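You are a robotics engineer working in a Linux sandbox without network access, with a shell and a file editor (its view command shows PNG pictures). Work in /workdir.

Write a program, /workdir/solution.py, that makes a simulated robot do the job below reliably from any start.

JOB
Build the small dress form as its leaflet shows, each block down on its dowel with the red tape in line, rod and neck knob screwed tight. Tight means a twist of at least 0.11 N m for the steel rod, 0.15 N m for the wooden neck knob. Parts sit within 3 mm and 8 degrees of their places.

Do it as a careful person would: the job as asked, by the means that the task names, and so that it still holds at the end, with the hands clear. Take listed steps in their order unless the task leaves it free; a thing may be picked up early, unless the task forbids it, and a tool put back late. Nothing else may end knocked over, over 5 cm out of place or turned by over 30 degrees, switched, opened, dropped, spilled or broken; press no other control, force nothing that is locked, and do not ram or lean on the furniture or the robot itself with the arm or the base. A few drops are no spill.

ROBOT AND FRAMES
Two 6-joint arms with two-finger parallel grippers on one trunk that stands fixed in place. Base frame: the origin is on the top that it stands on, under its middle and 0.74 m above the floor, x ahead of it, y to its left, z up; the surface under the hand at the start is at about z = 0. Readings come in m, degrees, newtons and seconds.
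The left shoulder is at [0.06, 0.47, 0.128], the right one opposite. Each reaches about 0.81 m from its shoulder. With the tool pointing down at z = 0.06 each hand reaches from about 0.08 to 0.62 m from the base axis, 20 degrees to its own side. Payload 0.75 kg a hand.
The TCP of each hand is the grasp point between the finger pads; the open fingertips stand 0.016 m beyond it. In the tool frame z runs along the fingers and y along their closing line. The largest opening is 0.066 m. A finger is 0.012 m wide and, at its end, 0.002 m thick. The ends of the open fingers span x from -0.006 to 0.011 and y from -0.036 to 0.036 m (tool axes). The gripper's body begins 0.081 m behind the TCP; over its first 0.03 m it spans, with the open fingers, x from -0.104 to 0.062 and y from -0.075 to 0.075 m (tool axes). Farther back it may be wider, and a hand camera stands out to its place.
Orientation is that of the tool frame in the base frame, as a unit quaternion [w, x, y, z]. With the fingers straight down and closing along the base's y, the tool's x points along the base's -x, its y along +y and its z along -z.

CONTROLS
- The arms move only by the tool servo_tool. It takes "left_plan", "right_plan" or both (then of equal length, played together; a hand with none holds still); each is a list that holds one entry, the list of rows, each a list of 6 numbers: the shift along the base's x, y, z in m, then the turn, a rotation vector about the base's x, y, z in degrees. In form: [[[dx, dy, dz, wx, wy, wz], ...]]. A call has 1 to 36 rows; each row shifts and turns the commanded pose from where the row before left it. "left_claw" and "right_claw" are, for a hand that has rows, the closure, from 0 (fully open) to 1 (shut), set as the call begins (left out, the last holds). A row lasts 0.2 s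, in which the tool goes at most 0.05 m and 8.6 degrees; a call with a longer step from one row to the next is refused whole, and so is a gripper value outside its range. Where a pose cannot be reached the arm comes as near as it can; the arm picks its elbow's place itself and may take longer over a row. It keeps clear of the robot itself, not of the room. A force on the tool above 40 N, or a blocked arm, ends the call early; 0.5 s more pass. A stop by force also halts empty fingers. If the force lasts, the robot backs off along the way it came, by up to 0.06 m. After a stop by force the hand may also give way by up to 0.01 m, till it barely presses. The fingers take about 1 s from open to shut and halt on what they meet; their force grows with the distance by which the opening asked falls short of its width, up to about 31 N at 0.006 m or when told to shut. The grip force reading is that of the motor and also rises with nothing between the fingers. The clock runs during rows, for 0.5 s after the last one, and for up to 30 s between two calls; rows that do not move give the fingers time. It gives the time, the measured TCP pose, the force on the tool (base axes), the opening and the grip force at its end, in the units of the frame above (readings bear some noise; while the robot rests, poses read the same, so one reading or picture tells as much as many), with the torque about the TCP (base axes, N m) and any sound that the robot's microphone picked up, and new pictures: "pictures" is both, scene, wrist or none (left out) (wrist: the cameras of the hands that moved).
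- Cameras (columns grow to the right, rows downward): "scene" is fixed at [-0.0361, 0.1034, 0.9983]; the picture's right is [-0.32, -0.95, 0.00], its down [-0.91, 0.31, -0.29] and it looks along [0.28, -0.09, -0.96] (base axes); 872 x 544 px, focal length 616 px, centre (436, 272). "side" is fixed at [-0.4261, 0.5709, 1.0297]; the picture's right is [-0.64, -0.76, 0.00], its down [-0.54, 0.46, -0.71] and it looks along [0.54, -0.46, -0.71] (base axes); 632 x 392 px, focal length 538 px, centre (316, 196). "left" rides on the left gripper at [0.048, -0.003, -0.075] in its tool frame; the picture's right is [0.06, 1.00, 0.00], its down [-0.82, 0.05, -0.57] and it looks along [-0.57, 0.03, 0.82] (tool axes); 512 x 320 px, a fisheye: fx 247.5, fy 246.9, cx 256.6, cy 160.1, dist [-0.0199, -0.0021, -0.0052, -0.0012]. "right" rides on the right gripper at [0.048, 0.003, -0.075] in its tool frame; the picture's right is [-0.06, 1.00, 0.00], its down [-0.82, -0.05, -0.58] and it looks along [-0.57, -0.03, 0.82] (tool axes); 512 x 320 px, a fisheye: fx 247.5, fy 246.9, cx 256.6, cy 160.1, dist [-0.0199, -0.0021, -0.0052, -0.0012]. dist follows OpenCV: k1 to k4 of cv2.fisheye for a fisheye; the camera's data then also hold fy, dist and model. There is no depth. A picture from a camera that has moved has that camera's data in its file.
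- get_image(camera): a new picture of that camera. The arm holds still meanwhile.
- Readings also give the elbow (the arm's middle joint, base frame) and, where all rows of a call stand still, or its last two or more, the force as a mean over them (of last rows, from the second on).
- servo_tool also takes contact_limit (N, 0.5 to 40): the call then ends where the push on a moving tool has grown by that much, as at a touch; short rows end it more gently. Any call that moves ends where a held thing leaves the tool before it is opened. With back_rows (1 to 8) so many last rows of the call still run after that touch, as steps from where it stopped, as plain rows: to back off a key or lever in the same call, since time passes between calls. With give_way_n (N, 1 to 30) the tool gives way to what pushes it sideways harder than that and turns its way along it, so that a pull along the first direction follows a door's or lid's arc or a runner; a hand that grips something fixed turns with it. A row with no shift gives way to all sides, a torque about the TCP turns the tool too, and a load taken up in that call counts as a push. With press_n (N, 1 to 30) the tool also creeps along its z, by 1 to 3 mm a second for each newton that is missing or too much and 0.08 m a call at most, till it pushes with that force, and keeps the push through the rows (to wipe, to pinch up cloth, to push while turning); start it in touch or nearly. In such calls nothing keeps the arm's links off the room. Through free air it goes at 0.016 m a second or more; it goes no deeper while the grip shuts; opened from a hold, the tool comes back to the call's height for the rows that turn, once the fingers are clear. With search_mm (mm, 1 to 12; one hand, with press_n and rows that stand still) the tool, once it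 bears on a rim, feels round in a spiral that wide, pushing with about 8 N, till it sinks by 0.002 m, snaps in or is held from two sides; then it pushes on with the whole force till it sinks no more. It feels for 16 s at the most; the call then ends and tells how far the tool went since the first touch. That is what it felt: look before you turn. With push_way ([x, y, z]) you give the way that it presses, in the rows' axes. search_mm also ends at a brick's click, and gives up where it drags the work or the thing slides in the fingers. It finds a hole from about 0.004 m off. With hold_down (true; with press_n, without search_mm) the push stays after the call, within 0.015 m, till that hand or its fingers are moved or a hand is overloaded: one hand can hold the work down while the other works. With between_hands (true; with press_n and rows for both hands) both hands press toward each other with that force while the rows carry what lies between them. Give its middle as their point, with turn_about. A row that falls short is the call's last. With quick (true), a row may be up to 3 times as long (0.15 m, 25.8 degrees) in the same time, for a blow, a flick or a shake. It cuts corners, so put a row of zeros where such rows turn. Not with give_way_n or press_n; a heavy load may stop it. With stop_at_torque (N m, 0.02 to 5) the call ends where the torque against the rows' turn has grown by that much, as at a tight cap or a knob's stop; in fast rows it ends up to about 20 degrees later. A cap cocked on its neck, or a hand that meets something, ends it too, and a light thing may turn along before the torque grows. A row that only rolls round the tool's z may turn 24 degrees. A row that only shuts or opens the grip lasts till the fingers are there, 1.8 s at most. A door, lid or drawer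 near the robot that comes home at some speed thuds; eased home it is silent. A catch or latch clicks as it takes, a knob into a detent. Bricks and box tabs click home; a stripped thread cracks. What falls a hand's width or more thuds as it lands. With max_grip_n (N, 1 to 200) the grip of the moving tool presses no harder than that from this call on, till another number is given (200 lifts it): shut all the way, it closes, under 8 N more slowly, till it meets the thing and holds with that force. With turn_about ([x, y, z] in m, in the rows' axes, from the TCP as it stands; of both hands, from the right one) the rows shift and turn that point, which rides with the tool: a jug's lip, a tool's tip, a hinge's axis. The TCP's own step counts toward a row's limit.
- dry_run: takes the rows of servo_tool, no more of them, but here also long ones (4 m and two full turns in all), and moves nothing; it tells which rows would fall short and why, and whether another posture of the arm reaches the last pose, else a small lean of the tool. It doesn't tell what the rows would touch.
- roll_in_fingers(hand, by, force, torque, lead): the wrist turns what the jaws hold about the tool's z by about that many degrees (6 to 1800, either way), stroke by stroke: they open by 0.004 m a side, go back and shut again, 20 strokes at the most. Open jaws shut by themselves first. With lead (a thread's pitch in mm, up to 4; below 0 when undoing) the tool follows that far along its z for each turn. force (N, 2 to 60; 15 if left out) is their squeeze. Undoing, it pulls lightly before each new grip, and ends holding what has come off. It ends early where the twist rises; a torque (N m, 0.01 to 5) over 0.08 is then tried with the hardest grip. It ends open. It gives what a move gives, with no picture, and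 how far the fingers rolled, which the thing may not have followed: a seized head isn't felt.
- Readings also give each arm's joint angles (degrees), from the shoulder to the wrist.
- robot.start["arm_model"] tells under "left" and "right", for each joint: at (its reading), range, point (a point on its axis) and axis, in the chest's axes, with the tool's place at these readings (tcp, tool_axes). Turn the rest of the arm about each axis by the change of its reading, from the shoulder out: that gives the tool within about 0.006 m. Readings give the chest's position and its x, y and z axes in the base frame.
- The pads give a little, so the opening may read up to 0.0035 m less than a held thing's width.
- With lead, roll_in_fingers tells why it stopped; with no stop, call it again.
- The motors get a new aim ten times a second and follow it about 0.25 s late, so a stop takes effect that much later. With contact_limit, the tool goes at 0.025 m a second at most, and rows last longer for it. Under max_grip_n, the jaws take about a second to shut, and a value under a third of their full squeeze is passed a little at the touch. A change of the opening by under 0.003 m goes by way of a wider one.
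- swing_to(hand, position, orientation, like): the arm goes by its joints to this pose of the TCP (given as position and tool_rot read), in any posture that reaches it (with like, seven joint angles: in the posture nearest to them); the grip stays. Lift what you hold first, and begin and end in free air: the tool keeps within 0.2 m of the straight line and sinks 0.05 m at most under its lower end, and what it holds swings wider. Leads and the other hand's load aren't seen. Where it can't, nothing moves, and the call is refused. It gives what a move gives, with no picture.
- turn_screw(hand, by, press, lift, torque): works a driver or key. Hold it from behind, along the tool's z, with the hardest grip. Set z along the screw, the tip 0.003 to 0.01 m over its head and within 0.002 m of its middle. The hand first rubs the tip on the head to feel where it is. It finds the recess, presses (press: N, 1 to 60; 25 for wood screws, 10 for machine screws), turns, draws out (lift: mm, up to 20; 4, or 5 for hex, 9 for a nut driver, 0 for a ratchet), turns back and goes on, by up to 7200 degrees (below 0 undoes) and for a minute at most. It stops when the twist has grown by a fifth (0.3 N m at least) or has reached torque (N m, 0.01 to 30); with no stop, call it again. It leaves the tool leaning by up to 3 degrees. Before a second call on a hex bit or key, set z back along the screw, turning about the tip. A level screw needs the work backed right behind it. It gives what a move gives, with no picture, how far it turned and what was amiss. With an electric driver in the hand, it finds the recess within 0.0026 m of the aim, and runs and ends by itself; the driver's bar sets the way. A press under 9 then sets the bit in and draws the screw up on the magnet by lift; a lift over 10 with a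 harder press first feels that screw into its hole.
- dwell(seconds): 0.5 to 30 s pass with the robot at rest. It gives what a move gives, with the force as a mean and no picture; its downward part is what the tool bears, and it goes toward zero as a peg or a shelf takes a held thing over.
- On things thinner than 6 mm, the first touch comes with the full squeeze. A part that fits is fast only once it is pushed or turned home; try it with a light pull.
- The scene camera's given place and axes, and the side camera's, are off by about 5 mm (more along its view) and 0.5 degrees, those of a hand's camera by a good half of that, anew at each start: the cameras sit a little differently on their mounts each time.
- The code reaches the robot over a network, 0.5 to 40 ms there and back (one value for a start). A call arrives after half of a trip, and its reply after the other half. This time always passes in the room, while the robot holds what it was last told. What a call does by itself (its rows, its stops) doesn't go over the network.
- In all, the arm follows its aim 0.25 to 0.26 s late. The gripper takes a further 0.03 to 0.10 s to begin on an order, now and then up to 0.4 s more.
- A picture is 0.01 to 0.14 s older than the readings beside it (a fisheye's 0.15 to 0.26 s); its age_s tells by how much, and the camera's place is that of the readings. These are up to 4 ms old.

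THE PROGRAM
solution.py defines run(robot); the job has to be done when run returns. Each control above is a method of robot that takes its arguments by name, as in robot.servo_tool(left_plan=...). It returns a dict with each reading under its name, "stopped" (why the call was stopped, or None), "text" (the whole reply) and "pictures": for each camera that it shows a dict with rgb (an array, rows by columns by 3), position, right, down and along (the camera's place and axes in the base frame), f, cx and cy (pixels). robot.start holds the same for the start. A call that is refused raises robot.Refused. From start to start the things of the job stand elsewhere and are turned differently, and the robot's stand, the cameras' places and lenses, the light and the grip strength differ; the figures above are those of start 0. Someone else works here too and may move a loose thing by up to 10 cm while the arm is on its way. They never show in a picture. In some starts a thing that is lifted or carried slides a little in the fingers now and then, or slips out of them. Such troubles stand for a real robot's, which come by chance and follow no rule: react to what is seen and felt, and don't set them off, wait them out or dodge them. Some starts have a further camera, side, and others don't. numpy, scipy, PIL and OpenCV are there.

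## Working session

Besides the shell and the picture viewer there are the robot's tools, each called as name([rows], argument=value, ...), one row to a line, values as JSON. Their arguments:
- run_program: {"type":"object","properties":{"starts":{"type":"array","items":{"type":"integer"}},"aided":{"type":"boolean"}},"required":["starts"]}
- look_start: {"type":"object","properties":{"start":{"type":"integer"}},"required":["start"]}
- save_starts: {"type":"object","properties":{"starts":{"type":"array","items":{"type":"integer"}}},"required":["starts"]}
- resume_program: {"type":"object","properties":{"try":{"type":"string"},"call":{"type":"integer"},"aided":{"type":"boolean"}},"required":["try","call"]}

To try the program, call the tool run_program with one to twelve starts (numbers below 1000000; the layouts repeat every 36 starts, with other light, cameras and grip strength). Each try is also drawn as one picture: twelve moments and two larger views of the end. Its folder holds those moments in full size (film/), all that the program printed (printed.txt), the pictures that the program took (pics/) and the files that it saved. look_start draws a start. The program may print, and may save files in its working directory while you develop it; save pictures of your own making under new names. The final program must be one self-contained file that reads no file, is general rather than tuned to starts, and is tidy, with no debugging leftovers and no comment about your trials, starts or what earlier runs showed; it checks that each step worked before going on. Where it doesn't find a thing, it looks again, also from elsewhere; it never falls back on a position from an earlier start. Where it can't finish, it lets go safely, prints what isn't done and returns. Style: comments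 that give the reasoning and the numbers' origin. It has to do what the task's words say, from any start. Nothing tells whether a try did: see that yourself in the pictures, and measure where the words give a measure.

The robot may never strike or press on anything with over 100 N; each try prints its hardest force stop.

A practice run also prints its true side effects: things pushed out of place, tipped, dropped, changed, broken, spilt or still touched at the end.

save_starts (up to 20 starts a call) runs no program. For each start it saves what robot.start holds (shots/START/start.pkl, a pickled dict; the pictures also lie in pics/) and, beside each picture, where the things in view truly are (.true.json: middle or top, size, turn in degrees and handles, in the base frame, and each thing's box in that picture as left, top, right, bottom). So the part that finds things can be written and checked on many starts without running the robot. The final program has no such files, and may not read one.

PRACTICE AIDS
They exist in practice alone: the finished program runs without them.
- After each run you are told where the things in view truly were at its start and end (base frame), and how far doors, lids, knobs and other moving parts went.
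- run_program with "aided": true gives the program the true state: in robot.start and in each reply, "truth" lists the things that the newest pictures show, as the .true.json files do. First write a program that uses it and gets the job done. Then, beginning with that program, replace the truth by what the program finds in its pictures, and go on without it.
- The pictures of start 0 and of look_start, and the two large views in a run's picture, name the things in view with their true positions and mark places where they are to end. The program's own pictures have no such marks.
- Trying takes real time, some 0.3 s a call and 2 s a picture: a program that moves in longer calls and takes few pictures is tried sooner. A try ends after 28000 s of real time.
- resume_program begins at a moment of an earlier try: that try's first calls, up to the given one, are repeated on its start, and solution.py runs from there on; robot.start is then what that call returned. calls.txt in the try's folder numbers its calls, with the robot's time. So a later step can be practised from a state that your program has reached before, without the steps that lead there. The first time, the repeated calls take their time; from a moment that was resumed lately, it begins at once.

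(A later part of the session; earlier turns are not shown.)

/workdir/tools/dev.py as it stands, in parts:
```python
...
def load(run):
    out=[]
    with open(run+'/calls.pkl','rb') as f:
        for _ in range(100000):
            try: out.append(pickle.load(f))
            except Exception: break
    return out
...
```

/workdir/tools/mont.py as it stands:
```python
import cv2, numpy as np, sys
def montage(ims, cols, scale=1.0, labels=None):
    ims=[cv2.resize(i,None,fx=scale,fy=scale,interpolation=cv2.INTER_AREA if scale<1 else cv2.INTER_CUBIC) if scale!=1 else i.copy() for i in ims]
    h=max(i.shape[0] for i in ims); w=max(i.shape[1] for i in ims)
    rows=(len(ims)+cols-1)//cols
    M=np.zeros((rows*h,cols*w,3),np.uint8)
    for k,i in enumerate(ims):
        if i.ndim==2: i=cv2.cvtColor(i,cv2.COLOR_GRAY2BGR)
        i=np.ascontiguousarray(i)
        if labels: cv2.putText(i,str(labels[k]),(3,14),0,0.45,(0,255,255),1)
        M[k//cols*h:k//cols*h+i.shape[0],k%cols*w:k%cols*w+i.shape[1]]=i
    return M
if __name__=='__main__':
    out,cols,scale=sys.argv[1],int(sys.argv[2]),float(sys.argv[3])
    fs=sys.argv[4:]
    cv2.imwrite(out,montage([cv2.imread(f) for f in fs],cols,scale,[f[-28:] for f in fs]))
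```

```bash
cd /workdir && cat src/f_plan.py src/d_parts.py; cat tools/resume_rod.py tools/driver.py
```

```text
# --------------------------------------------------------------------------- planning grasps

FINGERTIP = 0.016  # beyond the TCP
BACK_OFF, LIFT = 0.06, 0.025
# With less tilt than this the rod, rising through a held part, would meet the hand's bracket.
THREADING_TILT = 55
ROD_BALANCE = 0.092  # the height of its centre of mass, the only place to hold it by when it is not upright


def grasps(part):
    """Tool poses in the part's axes. The fingers close across the bore (on a block, across its depth,
    as it is too long for them), and the hand comes from above or from any tilt down to below."""
    tilts = np.array([0, 20, 38, THREADING_TILT, 70, 90, 110, 135, 158])
    tilts = np.r_[tilts, -tilts[1:], 180]
    sides = (0, 180) if part.shape.is_block else (0,)
    heights = np.where(part.shape.is_long & (np.abs(tilts) > 45), ROD_BALANCE, part.grip)
    # The fingertips go past the gripped spot, but stay off the table whether the part stands or lies.
    beyond = np.minimum(min(0.009, 0.6 * part.grip), part.width * np.where(tilts == 0, 1, 0.55))
    # The pads' middle is beside the tool's axis, but what is to be screwed has to be on it.
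    aside = np.where(tilts == 0, 0, -0.002)
    return np.concatenate([shift(z=heights) @ pointing(side, tilts) @ shift(aside, 0, beyond - FINGERTIP)
                           for side in sides])


def makeshift_grasps(part, dice, count=4000):
    """Random grasps, also askew and shallow ones, and if the part lies, from end to end as well.

    Returns them and the width of the part in each."""
    shape = part.shape
    endwise = dice.random(count) < 0.5 * (abs(lean_of(part.pose) - 90) < 30 and shape.material == 'linen')
    height = ROD_BALANCE if shape.is_long else part.grip
    spins = 180 * dice.integers(2, size=count) + dice.uniform(-1, 1, count) * (10 if shape.is_block else 90)
    tools = (shift(z=np.where(endwise, shape.height / 2, height)) @ turn(Z, spins) @ turn(X, 90 * endwise)
             @ turn(Y, dice.uniform(0, 360, count)) @ turn(X, dice.uniform(-12, 12, count)))
    beyond = dice.uniform(0.002, 0.008, count) - endwise * (BORE + 0.008)  # short of the bore
    return tools @ shift(-0.002, 0, beyond - FINGERTIP), np.where(endwise, shape.height, part.width)


def tilt_of(tool):
    return np.degrees(np.arctan2(tool[..., Z, X], tool[..., Z, Z])) % 360 - 180


def opening_for(part):
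    return min(FULL_OPENING, max(part.width + 0.02, 0.044))


def back_off_for(tool):
    """The open fingers pass the rod with room to spare, and the arm has no height to spare over it."""
    return np.where((tool[..., Z, 3] > 0.2) & (lean_of(tool) > 135), 0, BACK_OFF)


def guises(shape, pose):
    """The poses that look the same as this one (or as each of these), as far as they can be gripped."""
    if shape.is_block:
        spins = [0]
    elif np.all(np.abs(lean_of(pose) - 90) < 45):
        spins = np.degrees(np.arctan2(pose[..., Z, Y], pose[..., Z, X]))[..., None] + [0, 180]
    else:
        spins = np.arange(0, 360, 15)
    return pose[..., None, :, :] @ turn(Z, spins)


def strain(arm, tools, opening, solids):
    """For each short path of tool poses: 0 with 12 degrees and 14 mm to spare, up to 2 with none."""
    angles = arm.angles_for(tools)
    ease = joint_room(angles).min(-1) / 12
    ease[~(np.abs(np.diff(angles, axis=-2)).max((-1, -2), initial=0) < 60)] = -1
    able = ease > 0
    spare = gap(arm.balls(angles[able], opening, laden=False), solids).min(-1)
    ease[able] = np.minimum(ease[able], (spare - 0.002) / 0.012)
    return np.where(ease > 0, 2 * (1 - ease.clip(0, 1)) ** 2 + 0.05 / (1 + ease.clip(0)), np.inf)


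def in_and_up(tools):
    back = back_off_for(tools)
    return np.stack([tools @ shift(z=-back), tools @ shift(z=-back / 3), tools, shift(z=LIFT) @ tools], -3)


def handling_strain(arms, part, poses, solids, holds=None):
    """The strain of picking the part up or putting it down, by place, arm, grasp and guise."""
    paths = in_and_up(guises(part.shape, poses)[:, None] @ (grasps(part) if holds is None else holds)[:, None])
    return np.stack([strain(arm, paths, opening_for(part), solids) for arm in arms], 1)


def fitting_strain(arms, part, path, solids, screwed):
    """The strain of taking the part along its last path and leaving it, by arm, grasp and guise."""
    tilt = tilt_of(grasps(part))
    suited = np.abs(tilt) < 1 if screwed else np.abs(tilt - 75) < 75 - THREADING_TILT + 1
    tools = np.swapaxes(guises(part.shape, path), 0, 1) @ grasps(part)[suited, None, None]
    away = tools[:, :, -1:] @ shift(z=-back_off_for(tools[:, :, -1:]))
    result = np.full((len(arms), len(tilt), tools.shape[1]), np.inf)
    for k, arm in enumerate(arms):
        result[k, suited] = (strain(arm, tools, part.width + 0.012, solids)
                             + strain(arm, away, opening_for(part), solids).clip(None, 3) / 2)
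        if screwed:  # the wrist should have most of its turn before it
            result[k, suited] += np.nan_to_num(arm.angles_for(tools)[..., 0, 5] + 140).clip(0) / 60
    return result


def plan_transfer(arms, part, here, last, places, solids):
    """The first of the easiest chain of carries from the strains `here` to the strains `last`.

    Returns the arm, the grasp, the part's pose to apply it to, and either the pose in which to put
    the part down for another grasp or else None and the guise for the last path. With no chain, None."""
    onward, stops = last.min(-1), []
    if (here.min(-1) + onward).min() > 1.2:
        yaws = turn(Z, np.arange(0, 360, 30 if part.shape.is_block else 360))
        batches = [(places[:, None] @ yaws).reshape(-1, 4, 4)]
        if lean_of(part.pose) > 45 and not part.shape.is_block:
            lying = shift(z=part.shape.depth) @ turn(Z, np.arange(0, 360, 30)) @ turn(X, 90) @ shift(z=-part.grip)
            batches.append((places[:, None] @ lying).reshape(-1, 4, 4))
        stops = [stop for poses in batches for stop in zip(poses, handling_strain(arms, part, poses, solids))]
    by_stop = np.array([strains.min(-1) for _, strains in stops]).reshape((-1,) + onward.shape)
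    via = by_stop + np.inf
    for _ in range(3):
        rest = np.minimum(onward, via.min(0, initial=np.inf))
        via = by_stop + 1 + (by_stop + rest).min((1, 2), keepdims=True)
    total = here.min(-1) + np.concatenate([via, [onward]])
    stop, arm, grasp = np.unravel_index(total.argmin(), total.shape)
    if np.isinf(total.min()):
        return None
    take = arms[arm], grasps(part)[grasp], guises(part.shape, part.pose)[here[arm, grasp].argmin()]
    if stop == len(stops):
        return *take, None, last[arm, grasp].argmin()
    pose, strains = stops[stop]
    return *take, guises(part.shape, pose)[strains[arm, grasp].argmin()], None
# --------------------------------------------------------------------------------- the parts

BORE = 0.0053  # radius
DOWEL = np.array([(0, 2.5), (3, 2.5), (5.5, 2.5), (8, 1.2)]) / 1000  # height and radius
DOWEL_X, TAPE_HALF, BAND_HALF = 0.02, 0.0022, 0.0018


class Shape:
    """A part's form, with z along its bore from its underside and, for a block, x toward its dowel.

    The profile lists rings (mm): height and radius, or height, half length, half depth and the y of
    the middle. From it come short edges that may show in a picture, spots on its sides and
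    balls for the clearance checks."""

    def __init__(self, profile, material, band=None, dowel=False):
        rings = np.array(profile) / 1000
        self.is_block = rings.shape[1] == 4
        self.rings = rings if self.is_block else np.c_[rings, rings[:, 1], 0 * rings[:, 1]]
        self.height, self.radius, self.depth = self.rings[:, :3].max(0)
        self.is_long = self.height > 0.1
        self.material, self.top = material, self.height + dowel * DOWEL[-1, 0]
        self.edges = []
        stripes = [band / 1000 + side * BAND_HALF for side in (-1, 1)] if band else []
        levels = np.unique(np.r_[rings[:, 0], stripes])
        levels = np.unique(np.concatenate([np.linspace(a, b, int((b - a) / 0.006) + 2)
                                           for a, b in zip(levels, levels[1:])]))
        skin = self.ring(levels)
        if skin[-1, 1] > 2 * BORE:
            skin = np.vstack([(0, BORE, BORE, 0), skin, (self.height, BORE, BORE, 0)])
            stripes += [0, self.height]
        faces = self.add_skin(skin, stripes)
        if self.is_block:
            faces = faces[1:-1]  # the flat ends are bare wood
            self.edges += [(self.meridian(levels, side * TAPE_HALF), True) for side in (-1, 1)]
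        if dowel:
            self.add_skin(np.c_[DOWEL, DOWEL[:, 1], 0 * DOWEL[:, 1]], [], (DOWEL_X, 0, self.height))
        # What is thinner than the bore is bare steel, which mirrors whatever is around it.
        self.spots = faces[length(faces[..., 0, :2]) > 1.5 * BORE]
        self.drawn = np.concatenate([np.broadcast_to(drawn, e.shape[:-2]).ravel() for e, drawn in self.edges])
        self.edges = np.concatenate([e.reshape(-1, 4, 3) for e, _ in self.edges])
        self.balls = self.cover()

    def ring(self, z):
        return np.stack([np.interp(z, self.rings[:, 0], column) for column in self.rings.T], -1)

    def add_skin(self, rings, stripes, origin=(0, 0, 0)):
        """Adds a mesh's edges as middle, span and the normals on both sides; returns its faces."""
        around = np.linspace(0, 2 * np.pi, 4 * int(3 + 200 * rings[:, 1].max()) + 1)
        z, a, b, y = rings.T[..., None]
        mesh = np.stack([a * np.cos(around), y + b * np.sin(around), z + 0 * around], -1) + origin
        hoop, rib = np.diff(mesh, axis=1), np.diff(mesh, axis=0)
        normal = unit(np.cross(hoop[1:] + hoop[:-1], rib[:, 1:] + rib[:, :-1]))
        cap = np.broadcast_to((0.0, 0.0, 1.0), normal[:1].shape)
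        below, above = np.vstack([-cap, normal]), np.vstack([normal, cap])
        middle = mesh[:, :-1] + hoop / 2
        drawn = ((below * above).sum(-1) < 0.55) | np.isin(z, stripes)
        self.edges.append((np.stack([middle, hoop, below, above], 2), drawn))
        self.edges.append((np.stack([(mesh[:-1] + rib / 2)[:, 1:], rib[:, 1:], normal,
                                     np.roll(normal, -1, 1)], 2), False))
        return np.stack([(middle[1:] + middle[:-1]) / 2, normal], 2)

    def meridian(self, levels, x):
        """Edges down the front, where the tape runs."""
        z, _, b, y = self.ring(levels).T
        line = np.c_[x + 0 * z, y - b, z]
        span = np.diff(line, axis=0)
        normal = unit(np.cross((1, 0, 0), span))
        return np.stack([line[:-1] + span / 2, span, normal, normal], 1)

    def cover(self):
        """Balls just inside the skin."""
        size, balls = min(0.007, 0.4 * self.depth), []
        for z, a, b, y in self.ring(np.linspace(size, self.height - size, int(self.height / 0.014) + 1)):
            around = np.linspace(0, 2 * np.pi, 4 * int(a / 0.012) or 1, endpoint=False)
            a, b = max(a - size, 0), max(b - size, 0)
            balls += [(a * np.cos(k), y + b * np.sin(k), z, size) for k in around]
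        return np.array(balls)

    def contains(self, points):
        """Whether the points lie more than a hair inside."""
        _, a, b, y = np.moveaxis(self.ring(points[..., Z]), -1, 0)
        return ((np.hypot(points[..., X] / a, (points[..., Y] - y) / b) < 0.96)
                & (np.abs(2 * points[..., Z] - self.height) < self.height - 0.001))


class Part:
    """A part, where it is, and the height (mm) at which the pads take it."""

    def __init__(self, name, grip, *form, **marks):
        self.name, self.grip, self.shape = name, grip / 1000, Shape(*form, **marks)
        self.width = 2 * self.shape.ring(self.grip)[2]
        self.pose = self.last_place = None

    @property
    def middle(self):
        return (self.pose @ shift(z=self.shape.height / 2))[:3, 3]

    def lose(self):
        self.last_place, self.pose = self.middle, None

    def at(self, pose):
        twin = copy.copy(self)
        twin.pose = pose
        return twin

    def solids(self):
        """The body, and the slim thing that stands up from it: stud, rod, knob's head or dowel."""
        shape = self.shape
        slim = shape.rings[np.flatnonzero(shape.rings[:, 2] > shape.depth / 2)[-1] + 1:]
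        if shape.top > shape.height:
            slim = np.array([(shape.height, DOWEL_X + DOWEL[0, 1], DOWEL[0, 1])])
        sizes = [(shape.radius, shape.depth, slim[0, 0] if len(slim) else shape.height)]
        if len(slim):
            sizes.append((*slim[:, 1:3].max(0), shape.top))
        return [Solid(self.pose @ shift(z=top / 2), (2 * a, 2 * b, top), b) for a, b, top in sizes]


def leaflet_parts():
    """The parts in the leaflet's order, with their profiles as measured in calibrated pictures."""
    return [
        Part('foot', 32, [(0, 62.8), (7.6, 63.8), (9.8, 62.8), (15, 38), (22, 12), (22.1, 3.8), (34, 3.8)], 'black'),
        Part('rod', 212, [(0, 12.8), (24, 12.8), (24.1, 5), (254, 5), (258, 3), (274, 3)], 'brass'),
        Part('riser', 27, [(0, 16), (9.4, 16), (11.5, 9.7), (20, 9.7), (22.6, 19), (32, 19)], 'walnut'),
        Part('hip block', 23, [(0, 44.2, 26.3, 0.5), (10, 45.2, 27.8, 1.2), (20, 46.5, 28.2, 1.3),
                               (30, 45.3, 27.6, 1), (38, 44.2, 27.1, 1)], 'linen', band=22, dowel=True),
        Part('high hip block', 23, [(0, 44.2, 27.1, 1), (11, 42.3, 25.8, 0.6), (22, 38.6, 24.2, 0.5),
                                    (32, 34.3, 22.5, 0.2)], 'linen', dowel=True),
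        Part('waist block', 23, [(0, 34.3, 22.5, 0.2), (9, 31.8, 21.1, 0), (17, 30.9, 21, 0),
                                 (26, 31.8, 21.4, -0.2), (35, 33.5, 22.2, -0.2)], 'linen', band=15, dowel=True),
        Part('bust block', 26, [(0, 33.5, 22.2, -0.2), (11, 35.5, 24.8, -1), (22, 39.4, 27.5, -2.9),
                                (34, 40.7, 27.9, -2.8), (45, 41.5, 25.4, -0.9)], 'linen', band=27, dowel=True),
        Part('shoulder block', 23, [(0, 41.5, 25.4, -0.9), (8, 43.9, 23.3, 0), (16, 46.1, 20.7, 0.6),
                                    (24, 42.2, 18.6, 0.6), (32, 30.7, 16.4, 0.5), (38, 15.2, 14.7, 0)], 'linen'),
        Part('neck piece', 12, [(0, 13.5), (18, 13.5)], 'linen'),
        Part('neck knob', 10.5, [(0, 14), (12.5, 14), (15.5, 12), (19.3, 4.3), (20.8, 4.6), (25, 6.6),
                                 (29, 3.3)], 'walnut')]
import os; os.environ['OMP_NUM_THREADS']=os.environ['OPENBLAS_NUM_THREADS']='1'
import sys; sys.path.insert(0,'/workdir/tools')
import ph
def run(robot):
    try:
        pics={c:robot.get_image(camera=c)['pictures'][c] for c in('left','right','scene')}
        robot.start['pictures']=pics
        B=ph.Build(ph.Logged(robot,1500));B.get_bearings();ph.save(B,'bearings')
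        for p in B.parts: print(p.name,None if p.pose is None else (p.middle*1e3,ph.lean_of(p.pose),B.versus(p,p.pose)))
        B.persist(B.rod);ph.save(B,'rod');B.withdraw()
    except Exception:
        import traceback;traceback.print_exc(file=sys.stdout)
import os; os.environ['OMP_NUM_THREADS']=os.environ['OPENBLAS_NUM_THREADS']='1'
import sys; sys.path.insert(0,'/workdir/tools')
import ph
def run(robot):
    try: ph.run(ph.Logged(robot,5000))
    except Exception:
        import traceback;traceback.print_exc(file=sys.stdout)
```

```bash
cd /workdir && cat tools/ph.py tools/dev.py | head -220; cat runs/029_start109/printed.txt; ls runs/029_start109 runs/030*; cat tools/t_plan.py
```

```text
import sys,pickle,glob; sys.path.insert(0,'/workdir/tools')
from dev import *
for f in sorted(glob.glob('/workdir/src/*.py')): exec(compile(open(f).read(),f,'exec'))
from mont import montage
np.set_printoptions(suppress=True,linewidth=200,precision=1)
MM=np.array([1e3,1e3,1e3,1,1,1])
FOOT,ROD,RISER,KNOB,NECK='dress form foot','steel rod','turned wooden riser','wooden neck knob','neck piece'
LONG={'foot':FOOT,'rod':ROD,'riser':RISER,'neck knob':KNOB}
def true_pose(part,T):
    t=T.get(LONG.get(part.name,part.name))
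    return None if t is None else shift(*t['centre'])@turn(Z,t['yaw'])@shift(z=-t['size'][2]/2)
def screens(arms,cam):
    b=np.vstack([a.balls(laden=False) for a in arms])
    if cam.arm: b=b[length(b[:,:3]-(cam.arm.tool@cam.mount)[:3,3])>b[:,3]+.012]
    return b
def overlay(view,shape,pose,others=(),size=240,margin=1.25,flip=True,extra=()):
    toward = carry(inverse(pose), view.eye[None]) - shape.edges[:, 0]
    facing = (shape.edges[:, 2:] @ toward[..., None])[..., 0] > 0
    e = shape.edges[np.where(shape.drawn, facing.any(1), facing[:, 0] != facing[:, 1])]
    ok=in_sight(view, shape, pose, e[:, 0], others)
    p=view.pixels(carry(pose,e[:,0]));q=np.clip(p[e[:,0,2]<.06],0,view.camera.size);c=(q.max(0)+q.min(0))/2;r=max((q.max(0)-q.min(0)).max()/2*margin,10);s=size/2/r*(-1 if flip and view.camera.arm else 1)
    M=np.array([[s,0,size/2-s*c[0]],[0,s,size/2-s*c[1]]])
    im=cv2.warpAffine(np.uint8(255*(view.rgb[...,::-1]/255)**.75),M,(size,size),flags=cv2.INTER_CUBIC)
    for x in (p[ok]-c)*s+size/2: cv2.circle(im,tuple(np.int32(x*16).tolist()),10,(255,0,255),-1,cv2.LINE_AA,4)
    for o in extra:
        f=(o.shape.edges[:,2:]@(carry(inverse(o.pose),view.eye[None])-o.shape.edges[:,0])[...,None])[...,0]>0
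        e=o.shape.edges[np.where(o.shape.drawn,f.any(1),f[:,0]!=f[:,1])]
        for x in np.clip((view.pixels(carry(o.pose,e[:,0]))-c)*s+size/2,-9,9e3): cv2.circle(im,tuple(np.int32(x*16).tolist()),8,(0,255,0),-1,cv2.LINE_AA,4)
    return im
def old_views(n):
    s0=pickle.load(open(f'/workdir/shots/{n}/start.pkl','rb'))
    class RB: start=s0
    A={h:Arm(RB,h) for h in('left','right')};cams={h:a.camera for h,a in A.items()};cams['scene']=Camera('scene',s0['pictures']['scene'])
    off,mounts,P,jit=pickle.load(open(f'/workdir/runs/006_start{n}/cal.pkl','rb'))
    for h in A: A[h].offsets=off[h]
    for c in cams: cams[c].mount_error=between(cams[c].given_mount,mounts[c])
    L=pickle.load(open(f'/workdir/runs/006_start{n}/log.pkl','rb'))[:73]
    if n==0: L+=[d for d in pickle.load(open('/workdir/runs/005_start0/log.pkl','rb')) if d['cam'] in A]
    V=[]
    for d,j in zip(L,jit):
        for a in A.values(): a.read(d)
        c=cams[d['cam']];v=View(c,d['pictures'][d['cam']]['rgb'],screens(A.values(),c));v.jitter=j;v.place();v.truth={t['name']:t for t in d.get('truth',[])};V.append(v)
    return A,V
def replay(run,upto=10**6):
    """Views of a logged run, calibrated on its first 25."""
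    run=glob.glob('/workdir/runs/'+run)[0];C=load(run)
    class RB: start=unpack(C[0][2])
    B=Bench(RB);cams={a.hand:a.camera for a in B.arms};cams['scene']=B.scene;V=[];T={}
    for n,(name,k,r) in enumerate(C[:upto]):
        T={**T,**{t['name']:t for t in r.get('truth',[])}}
        if 'left_position' in r:
            for a in B.arms: a.read(r)
        if name=='get_image' and k['camera'] in cams:
            c=cams[k['camera']];v=View(c,unpack(r)['pictures'][c.name]['rgb'],screens(B.arms,c));v.n=n;v.truth=T;v.state={a.hand:(a.motors,a.opening) for a in B.arms};V.append(v)
    un=[a.offsets for a in B.arms]+[c.mount_error for c in cams.values()]+[v.jitter for v in V[:25]]
    if os.path.exists(run+'/cal2.pkl'):
        val,B.points=pickle.load(open(run+'/cal2.pkl','rb'))
        for u,x in zip(un,val): u[:]=x
    else: B.points=calibrate(V[:25]);pickle.dump((un,B.points),open(run+'/cal2.pkl','wb'))
    for v in V:
        v.place();v.corners=None
        for a in B.arms: a.motors,a.opening=v.state[a.hand]
        v.screens=screens(B.arms,v.camera)
    return B,V

def _snap(s,part,pose,views):
    if not hasattr(s.robot,'n'): return
    ims=[overlay(v,part.shape,pose,s.known(part),size=300,margin=1.5,extra=s.known(part)[:2]) for v in views[:5]]
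    cv2.imwrite(f'snap{s.robot.n:04d}_{part.name[:6].replace(" ","_")}.jpg',np.hstack(ims))
def _versus(s,part,pose):
    t=getattr(s.robot,'T',{});a,f=t.get(LONG.get(part.name,part.name)),t.get(FOOT)
    if not a or not f or s.parts[0].pose is None: return ''
    d=((pose@shift(z=part.shape.top/2))[:3,3]-s.parts[0].pose[:3,3]-np.subtract(a['centre'],f['centre'])-[0,0,.017])*1e3
    return f"vs truth {d} yaw {wrapped(yaw_of(pose)-a['yaw'])*part.shape.is_block:.0f} tilt {lean_of(pose):.0f}/{a['tilt']}"
def _tell(s,arm,text,part=None):
    r=s.robot.last;part=part or arm.held;o=''
    if 'truth' in s.robot.start and TELL:
        s.robot.get_image(camera=arm.other.hand if abs(arm.other.angles-PARKED).max()>10 else arm.hand);T=s.robot.T;a,f=T[LONG.get(part.name,part.name)],T[FOOT]
        o=f"true {np.subtract(a['centre'],f['centre'])[:2]*1e3} z {a['foot_top_z'][0]} yaw {a['yaw']} tilt {a['tilt']} rod {T[ROD]['yaw']} foot {f['yaw']} {f['tilt']}"
    print('     ',text,(arm.tool[:3,3]-s.parts[0].pose[:3,3])*1e3,'q6',arm.angles[5].round(),r[arm.hand+'_contact_force'],r[arm.hand+'_moment'],arm.opening,o)
def _yaws(s,yaw):
    T=getattr(s.robot,'T',{});return [round(wrapped(T[p.name]['yaw']-yaw)) for p in s.mounted if p.shape.is_block and p.name in T]
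Bench.true_yaws=_yaws
TELL=True
Bench.snap,Bench.versus,Bench.tell=_snap,_versus,_tell
def save(B,tag):
    rb=B.robot
    for x in(B,*B.arms): x.robot=None
    pickle.dump((vars(B),rb.T),open(f'state{rb.n}.pkl','wb'))
    for x in(B,*B.arms): x.robot=rb
    print(f'== {tag} call {rb.n} sim {rb.t:.0f} real {time.time()-rb.t0:.0f} cpu {time.process_time():.0f} rss {__import__("resource").getrusage(0).ru_maxrss>>10}')
def restore(rb,run,n):
    B=Build(rb);d,rb.T=pickle.load(open(glob.glob(f'/workdir/runs/{run}/state{n}.pkl')[0],'rb'));rb.n=n
    for p,q in zip(B.parts,d['parts']): p.pose=q.pose
    B.mounted={p:d['mounted'][q] for p,q in zip(B.parts,d['parts']) if q in d['mounted']}
    for k in('yaw','turned','arms','scene','boards','fixtures','area'): setattr(B,k,d[k])
    for a in B.arms: a.robot=rb
    return B
"""Dev wrapper: watchdog + a log of every call."""
import os,sys,pickle,threading,time,cv2
def watchdog(sec):
    def die():
        print('WATCHDOG');sys.stdout.flush();os._exit(1)
    t=threading.Timer(sec,die);t.daemon=True;t.start()
def notes(r): return [l for l in r['text'].split('\n') if not l.startswith(('t:','left_','right_','chest','left joints','right joints','truth','taken','stops so far'))]
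def pack(r):
    r={k:v for k,v in r.items() if k not in('scene','side','left','right')}
    if r.get('pictures'): r['pictures']={c:{**p,'rgb':cv2.imencode('.png',p['rgb'],[cv2.IMWRITE_PNG_COMPRESSION,1])[1]} for c,p in r['pictures'].items()}
    return r
def unpack(r):
    r=dict(r)
    if r.get('pictures'): r['pictures']={c:{**p,'rgb':cv2.imdecode(p['rgb'],1)} for c,p in r['pictures'].items()}
    return r
def load(run):
    out=[]
    with open(run+'/calls.pkl','rb') as f:
        for _ in range(100000):
            try: out.append(pickle.load(f))
            except Exception: break
    return out
class Logged:
    def __init__(s,robot,limit):
        watchdog(limit); s.real=sys.stdout; sys.stdout=open('out.txt','w',buffering=1)
        s.robot=robot;s.start=robot.start;s.Refused=robot.Refused;s.f=open('calls.pkl','wb');s.n=0;s.last=robot.start;s.T={};s.t0=time.time();s.t=0
        pickle.dump(('start',{},pack(robot.start)),s.f)
    def __getattr__(s,name):
        def call(**k):
            r=getattr(s.robot,name)(**k);s.n+=1;s.last=r if 'left_position' in r else s.last;s.T.update({t['name']:t for t in r.get('truth',[])});s.t=r.get('t',s.t)
            pickle.dump((name,k,pack(r)),s.f);s.f.flush()
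            if r['stopped'] or notes(r): print(f'   [{s.n}] {name}:',r['stopped'],notes(r))
            return r
        return call
    def true(s,name):
        for t in s.last.get('truth',[]):
            if t['name']==name: return t
The rod is tightened with 0.21 N m.
shoulder block, attempt 1: the left arm stopped: stopped in row 10 (left hand): the held thing left the tool; the commanded pose is now the measured one
shoulder block, attempt 2: the left arm stopped: stopped in row 1 (left hand): the force on the tool passed its limit at 46 N (the readings are from after the stop); the commanded pose is now the measured one
shoulder block, attempt 3: the shoulder block is not where it was expected
shoulder block, attempt 4: the fingers are 0 mm apart instead of 38 mm
shoulder block, attempt 5: the shoulder block is not where it was expected
shoulder block, attempt 6: the right arm stopped: stopped in row 4 (right hand): the held thing left the tool; the commanded pose is now the measured one
shoulder block, attempt 7: the fingers are 10 mm apart instead of 38 mm
Not done: shoulder block, neck piece, neck knob (7 attempts at the shoulder block failed).
runs/029_start109:
calls.txt
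film
film.png
pics
printed.txt
solution.py

runs/030_start109:
calls.txt
film
film.png
pics
printed.txt
solution.py
import os; os.environ['OMP_NUM_THREADS']=os.environ['OPENBLAS_NUM_THREADS']='1'
from ph import *
import ph,io,contextlib,types
ph.agreed_pose=lambda s,p,*a:(p,3)
from lay import truth
s0=pickle.load(open('/workdir/shots/0/start.pkl','rb'))
class RB: start=last=s0
def send(s,aims,**o):
    s.aim=aims[-1];s.motors=s.angles_for(s.aim);s.rows=getattr(s,'rows',0)+len(aims)
    if s.hand+'_claw' in o: s.opening=(1-o[s.hand+'_claw'])*.066
    return o.get('stop_at_torque',0)>.1
Arm.send=send;ph.SOFTNESS=0*SOFTNESS;ph.FRICTION_LAG=0*FRICTION_LAG
class Sim(Build):
    def look(s,*c): return [types.SimpleNamespace(eye=x.arm.tool[:3,3] if x.arm else np.ones(3)) for x in c]
    def refit(s,*a,**k): pass
    def measure_hold(s,*a,**k): pass
    def check_grip(s,arm): arm.opening=arm.width
    def shove(s,p):
        q=p.pose;T=[];l=Arm.line;Arm.line=lambda a,t,**k:(T.append(t),l(a,t,**k))
        try: Build.shove(s,p)
        finally: Arm.line=l
        p.pose=shift(*.75*(T[2]-T[0])[:3,3])@q;s.log+='>'
    def check_way_round(s,*a): pass
    def dislodge(s,p): s.log+='~';Build.dislodge(s,p)
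    def put_down(s,arm,pose):
        p=arm.held;Build.put_down(s,arm,pose);l=lean_of(p.pose)
        if 5<l<45: p.pose=level(p.pose);p.pose[2,3]=.012*(beside(p.pose[:3,3]*[1,1,0],s.boards)<0)
        if l>5: s.log+=f'({l:.0f})'
    def survey(s,*v): pass
    def registered(s,*v): return [0]*2
    def locate(s,*v,**k): return s.seat(s.foot),1
    def swing(s,arm,t,e=0): Build.swing(s,arm,t);return np.array([.3*(arm.opening<.03)])
    def steer(s,arm,pose,*a,**k):
        up=pose[2,3]-(arm.tool@arm.hold)[2,3]
        if up>.0075 and arm.held in(s.rod,s.knob): return -up
        return Build.steer(s,arm,pose,*a,**k)
    def pick(s,arm,part,*g): s.log+=arm.hand[0].upper() if part is s.cur or part is s.foot else part.name[:2];Build.pick(s,arm,part,*g)
def make(n,seed=0):
    T=truth(n);n==17 and T.setdefault('dress form leaflet',dict(centre=[T['stem board']['centre'][0]+.231,T['stem board']['centre'][1]+.219,0]));B=Sim(RB);B.log='';rg=np.random.default_rng(seed)
    ph.calibrate=lambda v:0;ph.find_leaflet=lambda f:T['dress form leaflet']['centre'][0]-.1;ph.top_view=lambda *a:0
    lf=np.array(T['dress form leaflet']['centre'])
    T.setdefault('block board',dict(centre=lf+[-.235,.25,0],yaw=-90,size=[.24,.24]));T.setdefault('stem board',dict(centre=lf+[-.231,-.219,0],yaw=-90,size=[.16,.2]))
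    ph.find_boards=lambda *a:[Solid(shift(*T[k]['centre'][:2],-SINK)@turn(Z,T[k]['yaw']),T[k]['size'][:2]+[.024]) for k in('block board','stem board')]
    ph.find_clothes=lambda *a:[Solid(shift(*(lf[:2]+d)),(.18,.18,.12),.09) for d in([.0,.36],[.03,-.35],[-.15,.62])]
    B.get_bearings()
    for p in B.parts:
        t=T.get(LONG.get(p.name,p.name))
        if t is None: B.log+=f'({p.name}?)';continue
        tl=t['tilt'];c=[shift(*t['centre'])@turn(Z,d)@turn(X,tl)@turn(Z,t['yaw']-d)@shift(z=-p.shape.top/2) for d in rg.uniform(0,360,60)]
        p.pose=max(c,key=lambda q:round(beside(carry(q,p.shape.edges[:,0]),B.boards+[TABLE]).min(),3))
    return B
if __name__=='__main__':
  for n in map(int,sys.argv[1:]):
    t0=time.time()
    with contextlib.redirect_stdout(io.StringIO()) as f:
      B=make(n%36,n)
      for p in B.parts[1:]:
        f={B.rod:B.fit_rod,B.knob:B.fit_knob}.get(p,B.thread)
        B.log+=' ';B.cur=p
        if p.pose is None: B.mount(p);continue
        try: f(p)
        except Trouble as e:
            B.log+=f'[{f.__name__} {p.name}: {e}]'
            if p is B.foot: break
            p.pose=B.seat(p);B.mount(p)
            for a in B.arms: a.held=None;a.motors=PARKED*1.
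    print(n,B.log,f'{time.time()-t0:.0f}s',sum(a.rows for a in B.arms),flush=True)
```

```bash
cd /workdir && sed -n 555,720p runs/029_start109/calls.txt | cut -c1-200
```

```text
555 945.4 s servo_tool
556 946.4 s dwell
557 946.4 s get_image
558 946.4 s get_image
559 947.8 s servo_tool
560 949.4 s servo_tool
561 950.1 s servo_tool
562 950.8 s servo_tool
563 952.7 s servo_tool
564 954.0 s servo_tool
565 956.6 s servo_tool
566 957.4 s servo_tool
567 959.8 s servo_tool
568 961.7 s servo_tool
569 965.4 s servo_tool
570 966.4 s dwell
571 966.5 s get_image
572 971.5 s servo_tool
573 972.5 s dwell
574 972.6 s get_image
575 977.6 s servo_tool
576 978.6 s dwell
577 978.6 s get_image
578 984.1 s servo_tool
579 991.3 s servo_tool
580 992.3 s dwell
581 992.3 s get_image
582 1000.1 s servo_tool
583 1001.1 s dwell
584 1001.1 s get_image
585 1007.5 s servo_tool
586 1008.5 s dwell
587 1008.5 s get_image
588 1012.6 s servo_tool
589 1013.6 s dwell
590 1013.6 s get_image
591 1018.6 s servo_tool
592 1023.1 s servo_tool
593 1024.2 s dwell
594 1024.2 s get_image
595 1028.9 s servo_tool
596 1029.9 s dwell
597 1030.0 s get_image
598 1037.6 s servo_tool
599 1042.0 s servo_tool
600 1043.1 s dwell
601 1043.1 s get_image
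602 1043.1 s get_image
603 1044.5 s servo_tool
604 1046.1 s servo_tool
605 1047.0 s servo_tool
606 1047.9 s servo_tool
607 1048.8 s servo_tool
608 1049.8 s servo_tool
609 1050.7 s servo_tool
610 1051.6 s servo_tool
611 1052.6 s servo_tool
612 1053.5 s servo_tool
613 1054.5 s servo_tool
614 1055.5 s servo_tool
615 1056.3 s servo_tool
616 1061.2 s servo_tool
617 1062.3 s dwell
618 1062.3 s get_image
619 1067.2 s servo_tool
620 1071.7 s servo_tool
621 1072.8 s dwell
622 1072.8 s get_image
623 1072.8 s get_image
624 1077.6 s servo_tool
625 1078.7 s dwell
626 1078.7 s get_image
627 1084.9 s servo_tool
628 1085.9 s dwell
629 1085.9 s get_image
630 1090.5 s servo_tool
631 1091.6 s dwell
632 1091.6 s get_image
633 1096.1 s servo_tool
634 1099.9 s servo_tool
635 1100.9 s dwell
636 1100.9 s get_image
637 1103.9 s servo_tool
638 1104.9 s dwell
639 1104.9 s get_image
640 1109.1 s servo_tool
641 1110.1 s dwell
642 1110.1 s get_image
643 1115.9 s servo_tool
644 1116.9 s dwell
645 1116.9 s get_image
646 1121.4 s servo_tool
647 1126.0 s servo_tool
648 1127.0 s dwell
649 1127.0 s get_image
650 1131.6 s servo_tool
651 1132.6 s dwell
652 1132.6 s get_image
653 1142.5 s servo_tool
654 1148.0 s servo_tool
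655 1149.0 s dwell
656 1149.0 s get_image
657 1149.1 s get_image
658 1150.5 s servo_tool
659 1152.0 s servo_tool
660 1152.9 s servo_tool
661 1153.8 s servo_tool
662 1154.8 s servo_tool
663 1155.7 s servo_tool
664 1156.6 s servo_tool
665 1157.6 s servo_tool
666 1158.7 s servo_tool
667 1159.6 s servo_tool
668 1160.5 s servo_tool
669 1161.3 s servo_tool
670 1163.4 s servo_tool
671 1164.1 s servo_tool
672 1166.5 s servo_tool
673 1168.4 s servo_tool
674 1174.2 s servo_tool
675 1175.2 s dwell
676 1175.2 s get_image
677 1179.2 s servo_tool
678 1180.2 s dwell
679 1180.3 s get_image
680 1183.8 s servo_tool
681 1184.9 s dwell
682 1184.9 s get_image
683 1191.4 s servo_tool
684 1195.2 s servo_tool
685 1196.2 s dwell
686 1196.2 s get_image
687 1199.2 s servo_tool
688 1200.2 s dwell
689 1200.2 s get_image
690 1204.2 s servo_tool
691 1205.2 s dwell
692 1205.2 s get_image
693 1210.9 s servo_tool
694 1212.0 s dwell
695 1212.0 s get_image
696 1216.6 s servo_tool
697 1221.2 s servo_tool
698 1222.2 s dwell
699 1222.2 s get_image
700 1226.8 s servo_tool
701 1227.8 s dwell
702 1227.8 s get_image
703 1238.3 s servo_tool
704 1243.8 s servo_tool
705 1244.9 s dwell
706 1244.9 s get_image
707 1244.9 s get_image
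708 1246.3 s servo_tool
709 1247.8 s servo_tool
710 1248.7 s servo_tool
711 1249.4 s servo_tool
712 1250.1 s servo_tool
713 1250.8 s servo_tool
714 1251.6 s servo_tool
715 1253.3 s servo_tool
716 1254.6 s servo_tool
717 1260.6 s servo_tool
718 1261.6 s dwell
719 1261.7 s get_image
720 1263.0 s servo_tool
```

```bash
cd /workdir && cat runs/030_start109/printed.txt | cut -c1-250; cat runs/030_start109/solution.py | head -40; grep -h "settle" runs/0[12]*/out.txt | awk '{print}' | wc -l; ls runs | tr '\n' ' '
```

```text
t: 1046.1
left_position: [0.326, 0.1071, 0.0534]
left_tool_rot: [0.154, -0.47, 0.849, -0.187]
left_contact_force: [-1.1, 2.2, 7.0]
left_moment: [-0.08, -0.15, 0.02]
left_grip_width: 0.0518
left_grip_force: 1.6
left_joint angles: [61.5, 14.0, 0.0, 111.7, -30.7, 36.2, 141.6]
left_elbow: [0.1224, 0.3564, 0.4024]
right_position: [0.4182, -0.4698, 0.3702]
right_tool_rot: [0.499, 0.003, 0.866, 0.004]
right_contact_force: [1.2, -1.1, -0.1]
right_moment: [0.02, 0.05, 0.05]
right_grip_width: 0.0583
right
[{'name': 'shoulder block', 'centre': [0.338, 0.104, 0.026], 'size': [0.092, 0.051, 0.038], 'yaw': 63.0, 'tilt': 88, 'foot_top_z': [-0.005, 0.057]}]
import numpy as np
def run(robot):
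    print(robot.start['text'][:500])
    r = robot.get_image(camera='left')
    print([t for t in r.get('truth', []) if 'shoulder' in t['name']])
    robot.get_image(camera='scene')
    robot.get_image(camera='right')
    try: robot.get_image(camera='side')
    except Exception: pass
328
003_start0 004_start0 005_start0 006_start0 006_start20 006_start5 007_start2 007_start20 008_start20 009_start0 010_start0 011_start0 012_start0 013_start0 014_start0 015_start26 015_start28 015_start29 015_start35 015_start4 015_start5 015_start6 015_start8 016_start1 017_start1 017_start8 017_start9 018_start3 018_start8 018_start9 019_start3 019_start8 019_start9 020_start0 020_start1 020_start3 020_start8 020_start9 021_start9 022_start36 022_start37 022_start39 022_start44 022_start45 022_start46 022_start47 022_start50 023_start38 023_start41 023_start42 023_start53 023_start55 023_start57 023_start62 023_start64 023_start65 023_start66 023_start67 023_start71 024_start76 024_start79 024_start84 024_start85 024_start87 024_start88 024_start90 024_start92 024_start94 024_start95 024_start96 024_start97 025_start84 026_start84 027_start84 028_start84 029_start108 029_start109 029_start111 029_start116 029_start117 029_start118 029_start119 029_start120 029_start135 029_start140 029_start141 029_start142 030_start109 
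```

```bash
cd /workdir && cat > /tmp/f.py <<'E'
import sys,glob; sys.path.insert(0,'/workdir/tools')
from dev import *
import numpy as np
allf=[]
for run in sorted(glob.glob('runs/02[234]_*')):
    if not os.path.exists(run+'/calls.pkl'): continue
    C=load(run);F=[]
    for n,(name,k,r) in enumerate(C):
        if name=='servo_tool':
            for h in('left','right'):
                if h+'_plan' in k and len(k[h+'_plan'][0])<=2 and 'stop_at_torque' not in k:
                    F.append((np.linalg.norm(r[h+'_contact_force']),n))
    F.sort();allf+=[f for f,_ in F]
    print(run,len(F),[(round(f),n) for f,n in F[-5:]])
print(np.percentile(allf,[50,90,99,99.9]))
E
python3 /tmp/f.py; grep -h "settle" runs/02[234]*/out.txt | tr -d '[]' | awk '{d=sqrt($2*$2+$3*$3+$4*$4); print int(d*2)/2}' | sort -n | uniq -c
```

```text
runs/022_start36 113 [(6, 153), (7, 789), (9, 305), (9, 788), (10, 306)]
runs/022_start37 151 [(6, 799), (6, 131), (6, 700), (8, 696), (11, 818)]
runs/022_start39 165 [(8, 753), (8, 757), (9, 395), (10, 382), (10, 260)]
runs/022_start44 69 [(5, 229), (6, 120), (6, 163), (6, 125), (6, 368)]
runs/022_start45 155 [(7, 850), (7, 417), (7, 562), (7, 404), (10, 390)]
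runs/022_start46 106 [(7, 138), (7, 461), (7, 443), (7, 429), (8, 137)]
runs/022_start47 158 [(6, 846), (7, 847), (7, 839), (7, 871), (8, 668)]
runs/022_start50 190 [(6, 975), (6, 697), (7, 768), (9, 573), (10, 572)]
runs/023_start38 174 [(5, 789), (5, 312), (7, 725), (7, 721), (7, 764)]
runs/023_start41 163 [(6, 126), (6, 127), (6, 761), (6, 750), (7, 769)]
runs/023_start42 218 [(6, 251), (6, 385), (7, 1020), (8, 883), (9, 885)]
runs/023_start53 169 [(7, 933), (7, 925), (7, 912), (7, 809), (7, 911)]
runs/023_start55 166 [(6, 595), (6, 736), (6, 959), (7, 894), (7, 563)]
runs/023_start57 200 [(6, 167), (6, 151), (6, 349), (7, 336), (10, 201)]
runs/023_start62 184 [(6, 149), (6, 166), (7, 762), (7, 173), (8, 770)]
runs/023_start64 196 [(6, 293), (6, 1012), (7, 307), (9, 91), (9, 187)]
runs/023_start65 190 [(6, 909), (6, 866), (6, 901), (6, 597), (7, 926)]
runs/023_start66 201 [(6, 131), (6, 369), (6, 909), (8, 972), (8, 920)]
runs/023_start67 205 [(6, 1184), (7, 265), (7, 133), (8, 763), (9, 1510)]
runs/023_start71 191 [(6, 128), (6, 379), (7, 822), (7, 614), (8, 154)]
[ 2.71661554  5.14081675  7.05959015 10.07711851]
     11 0
     59 0.5
     73 1
     47 1.5
     28 2
     12 2.5
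      5 3
      5 3.5
      1 4
      1 4.5
```

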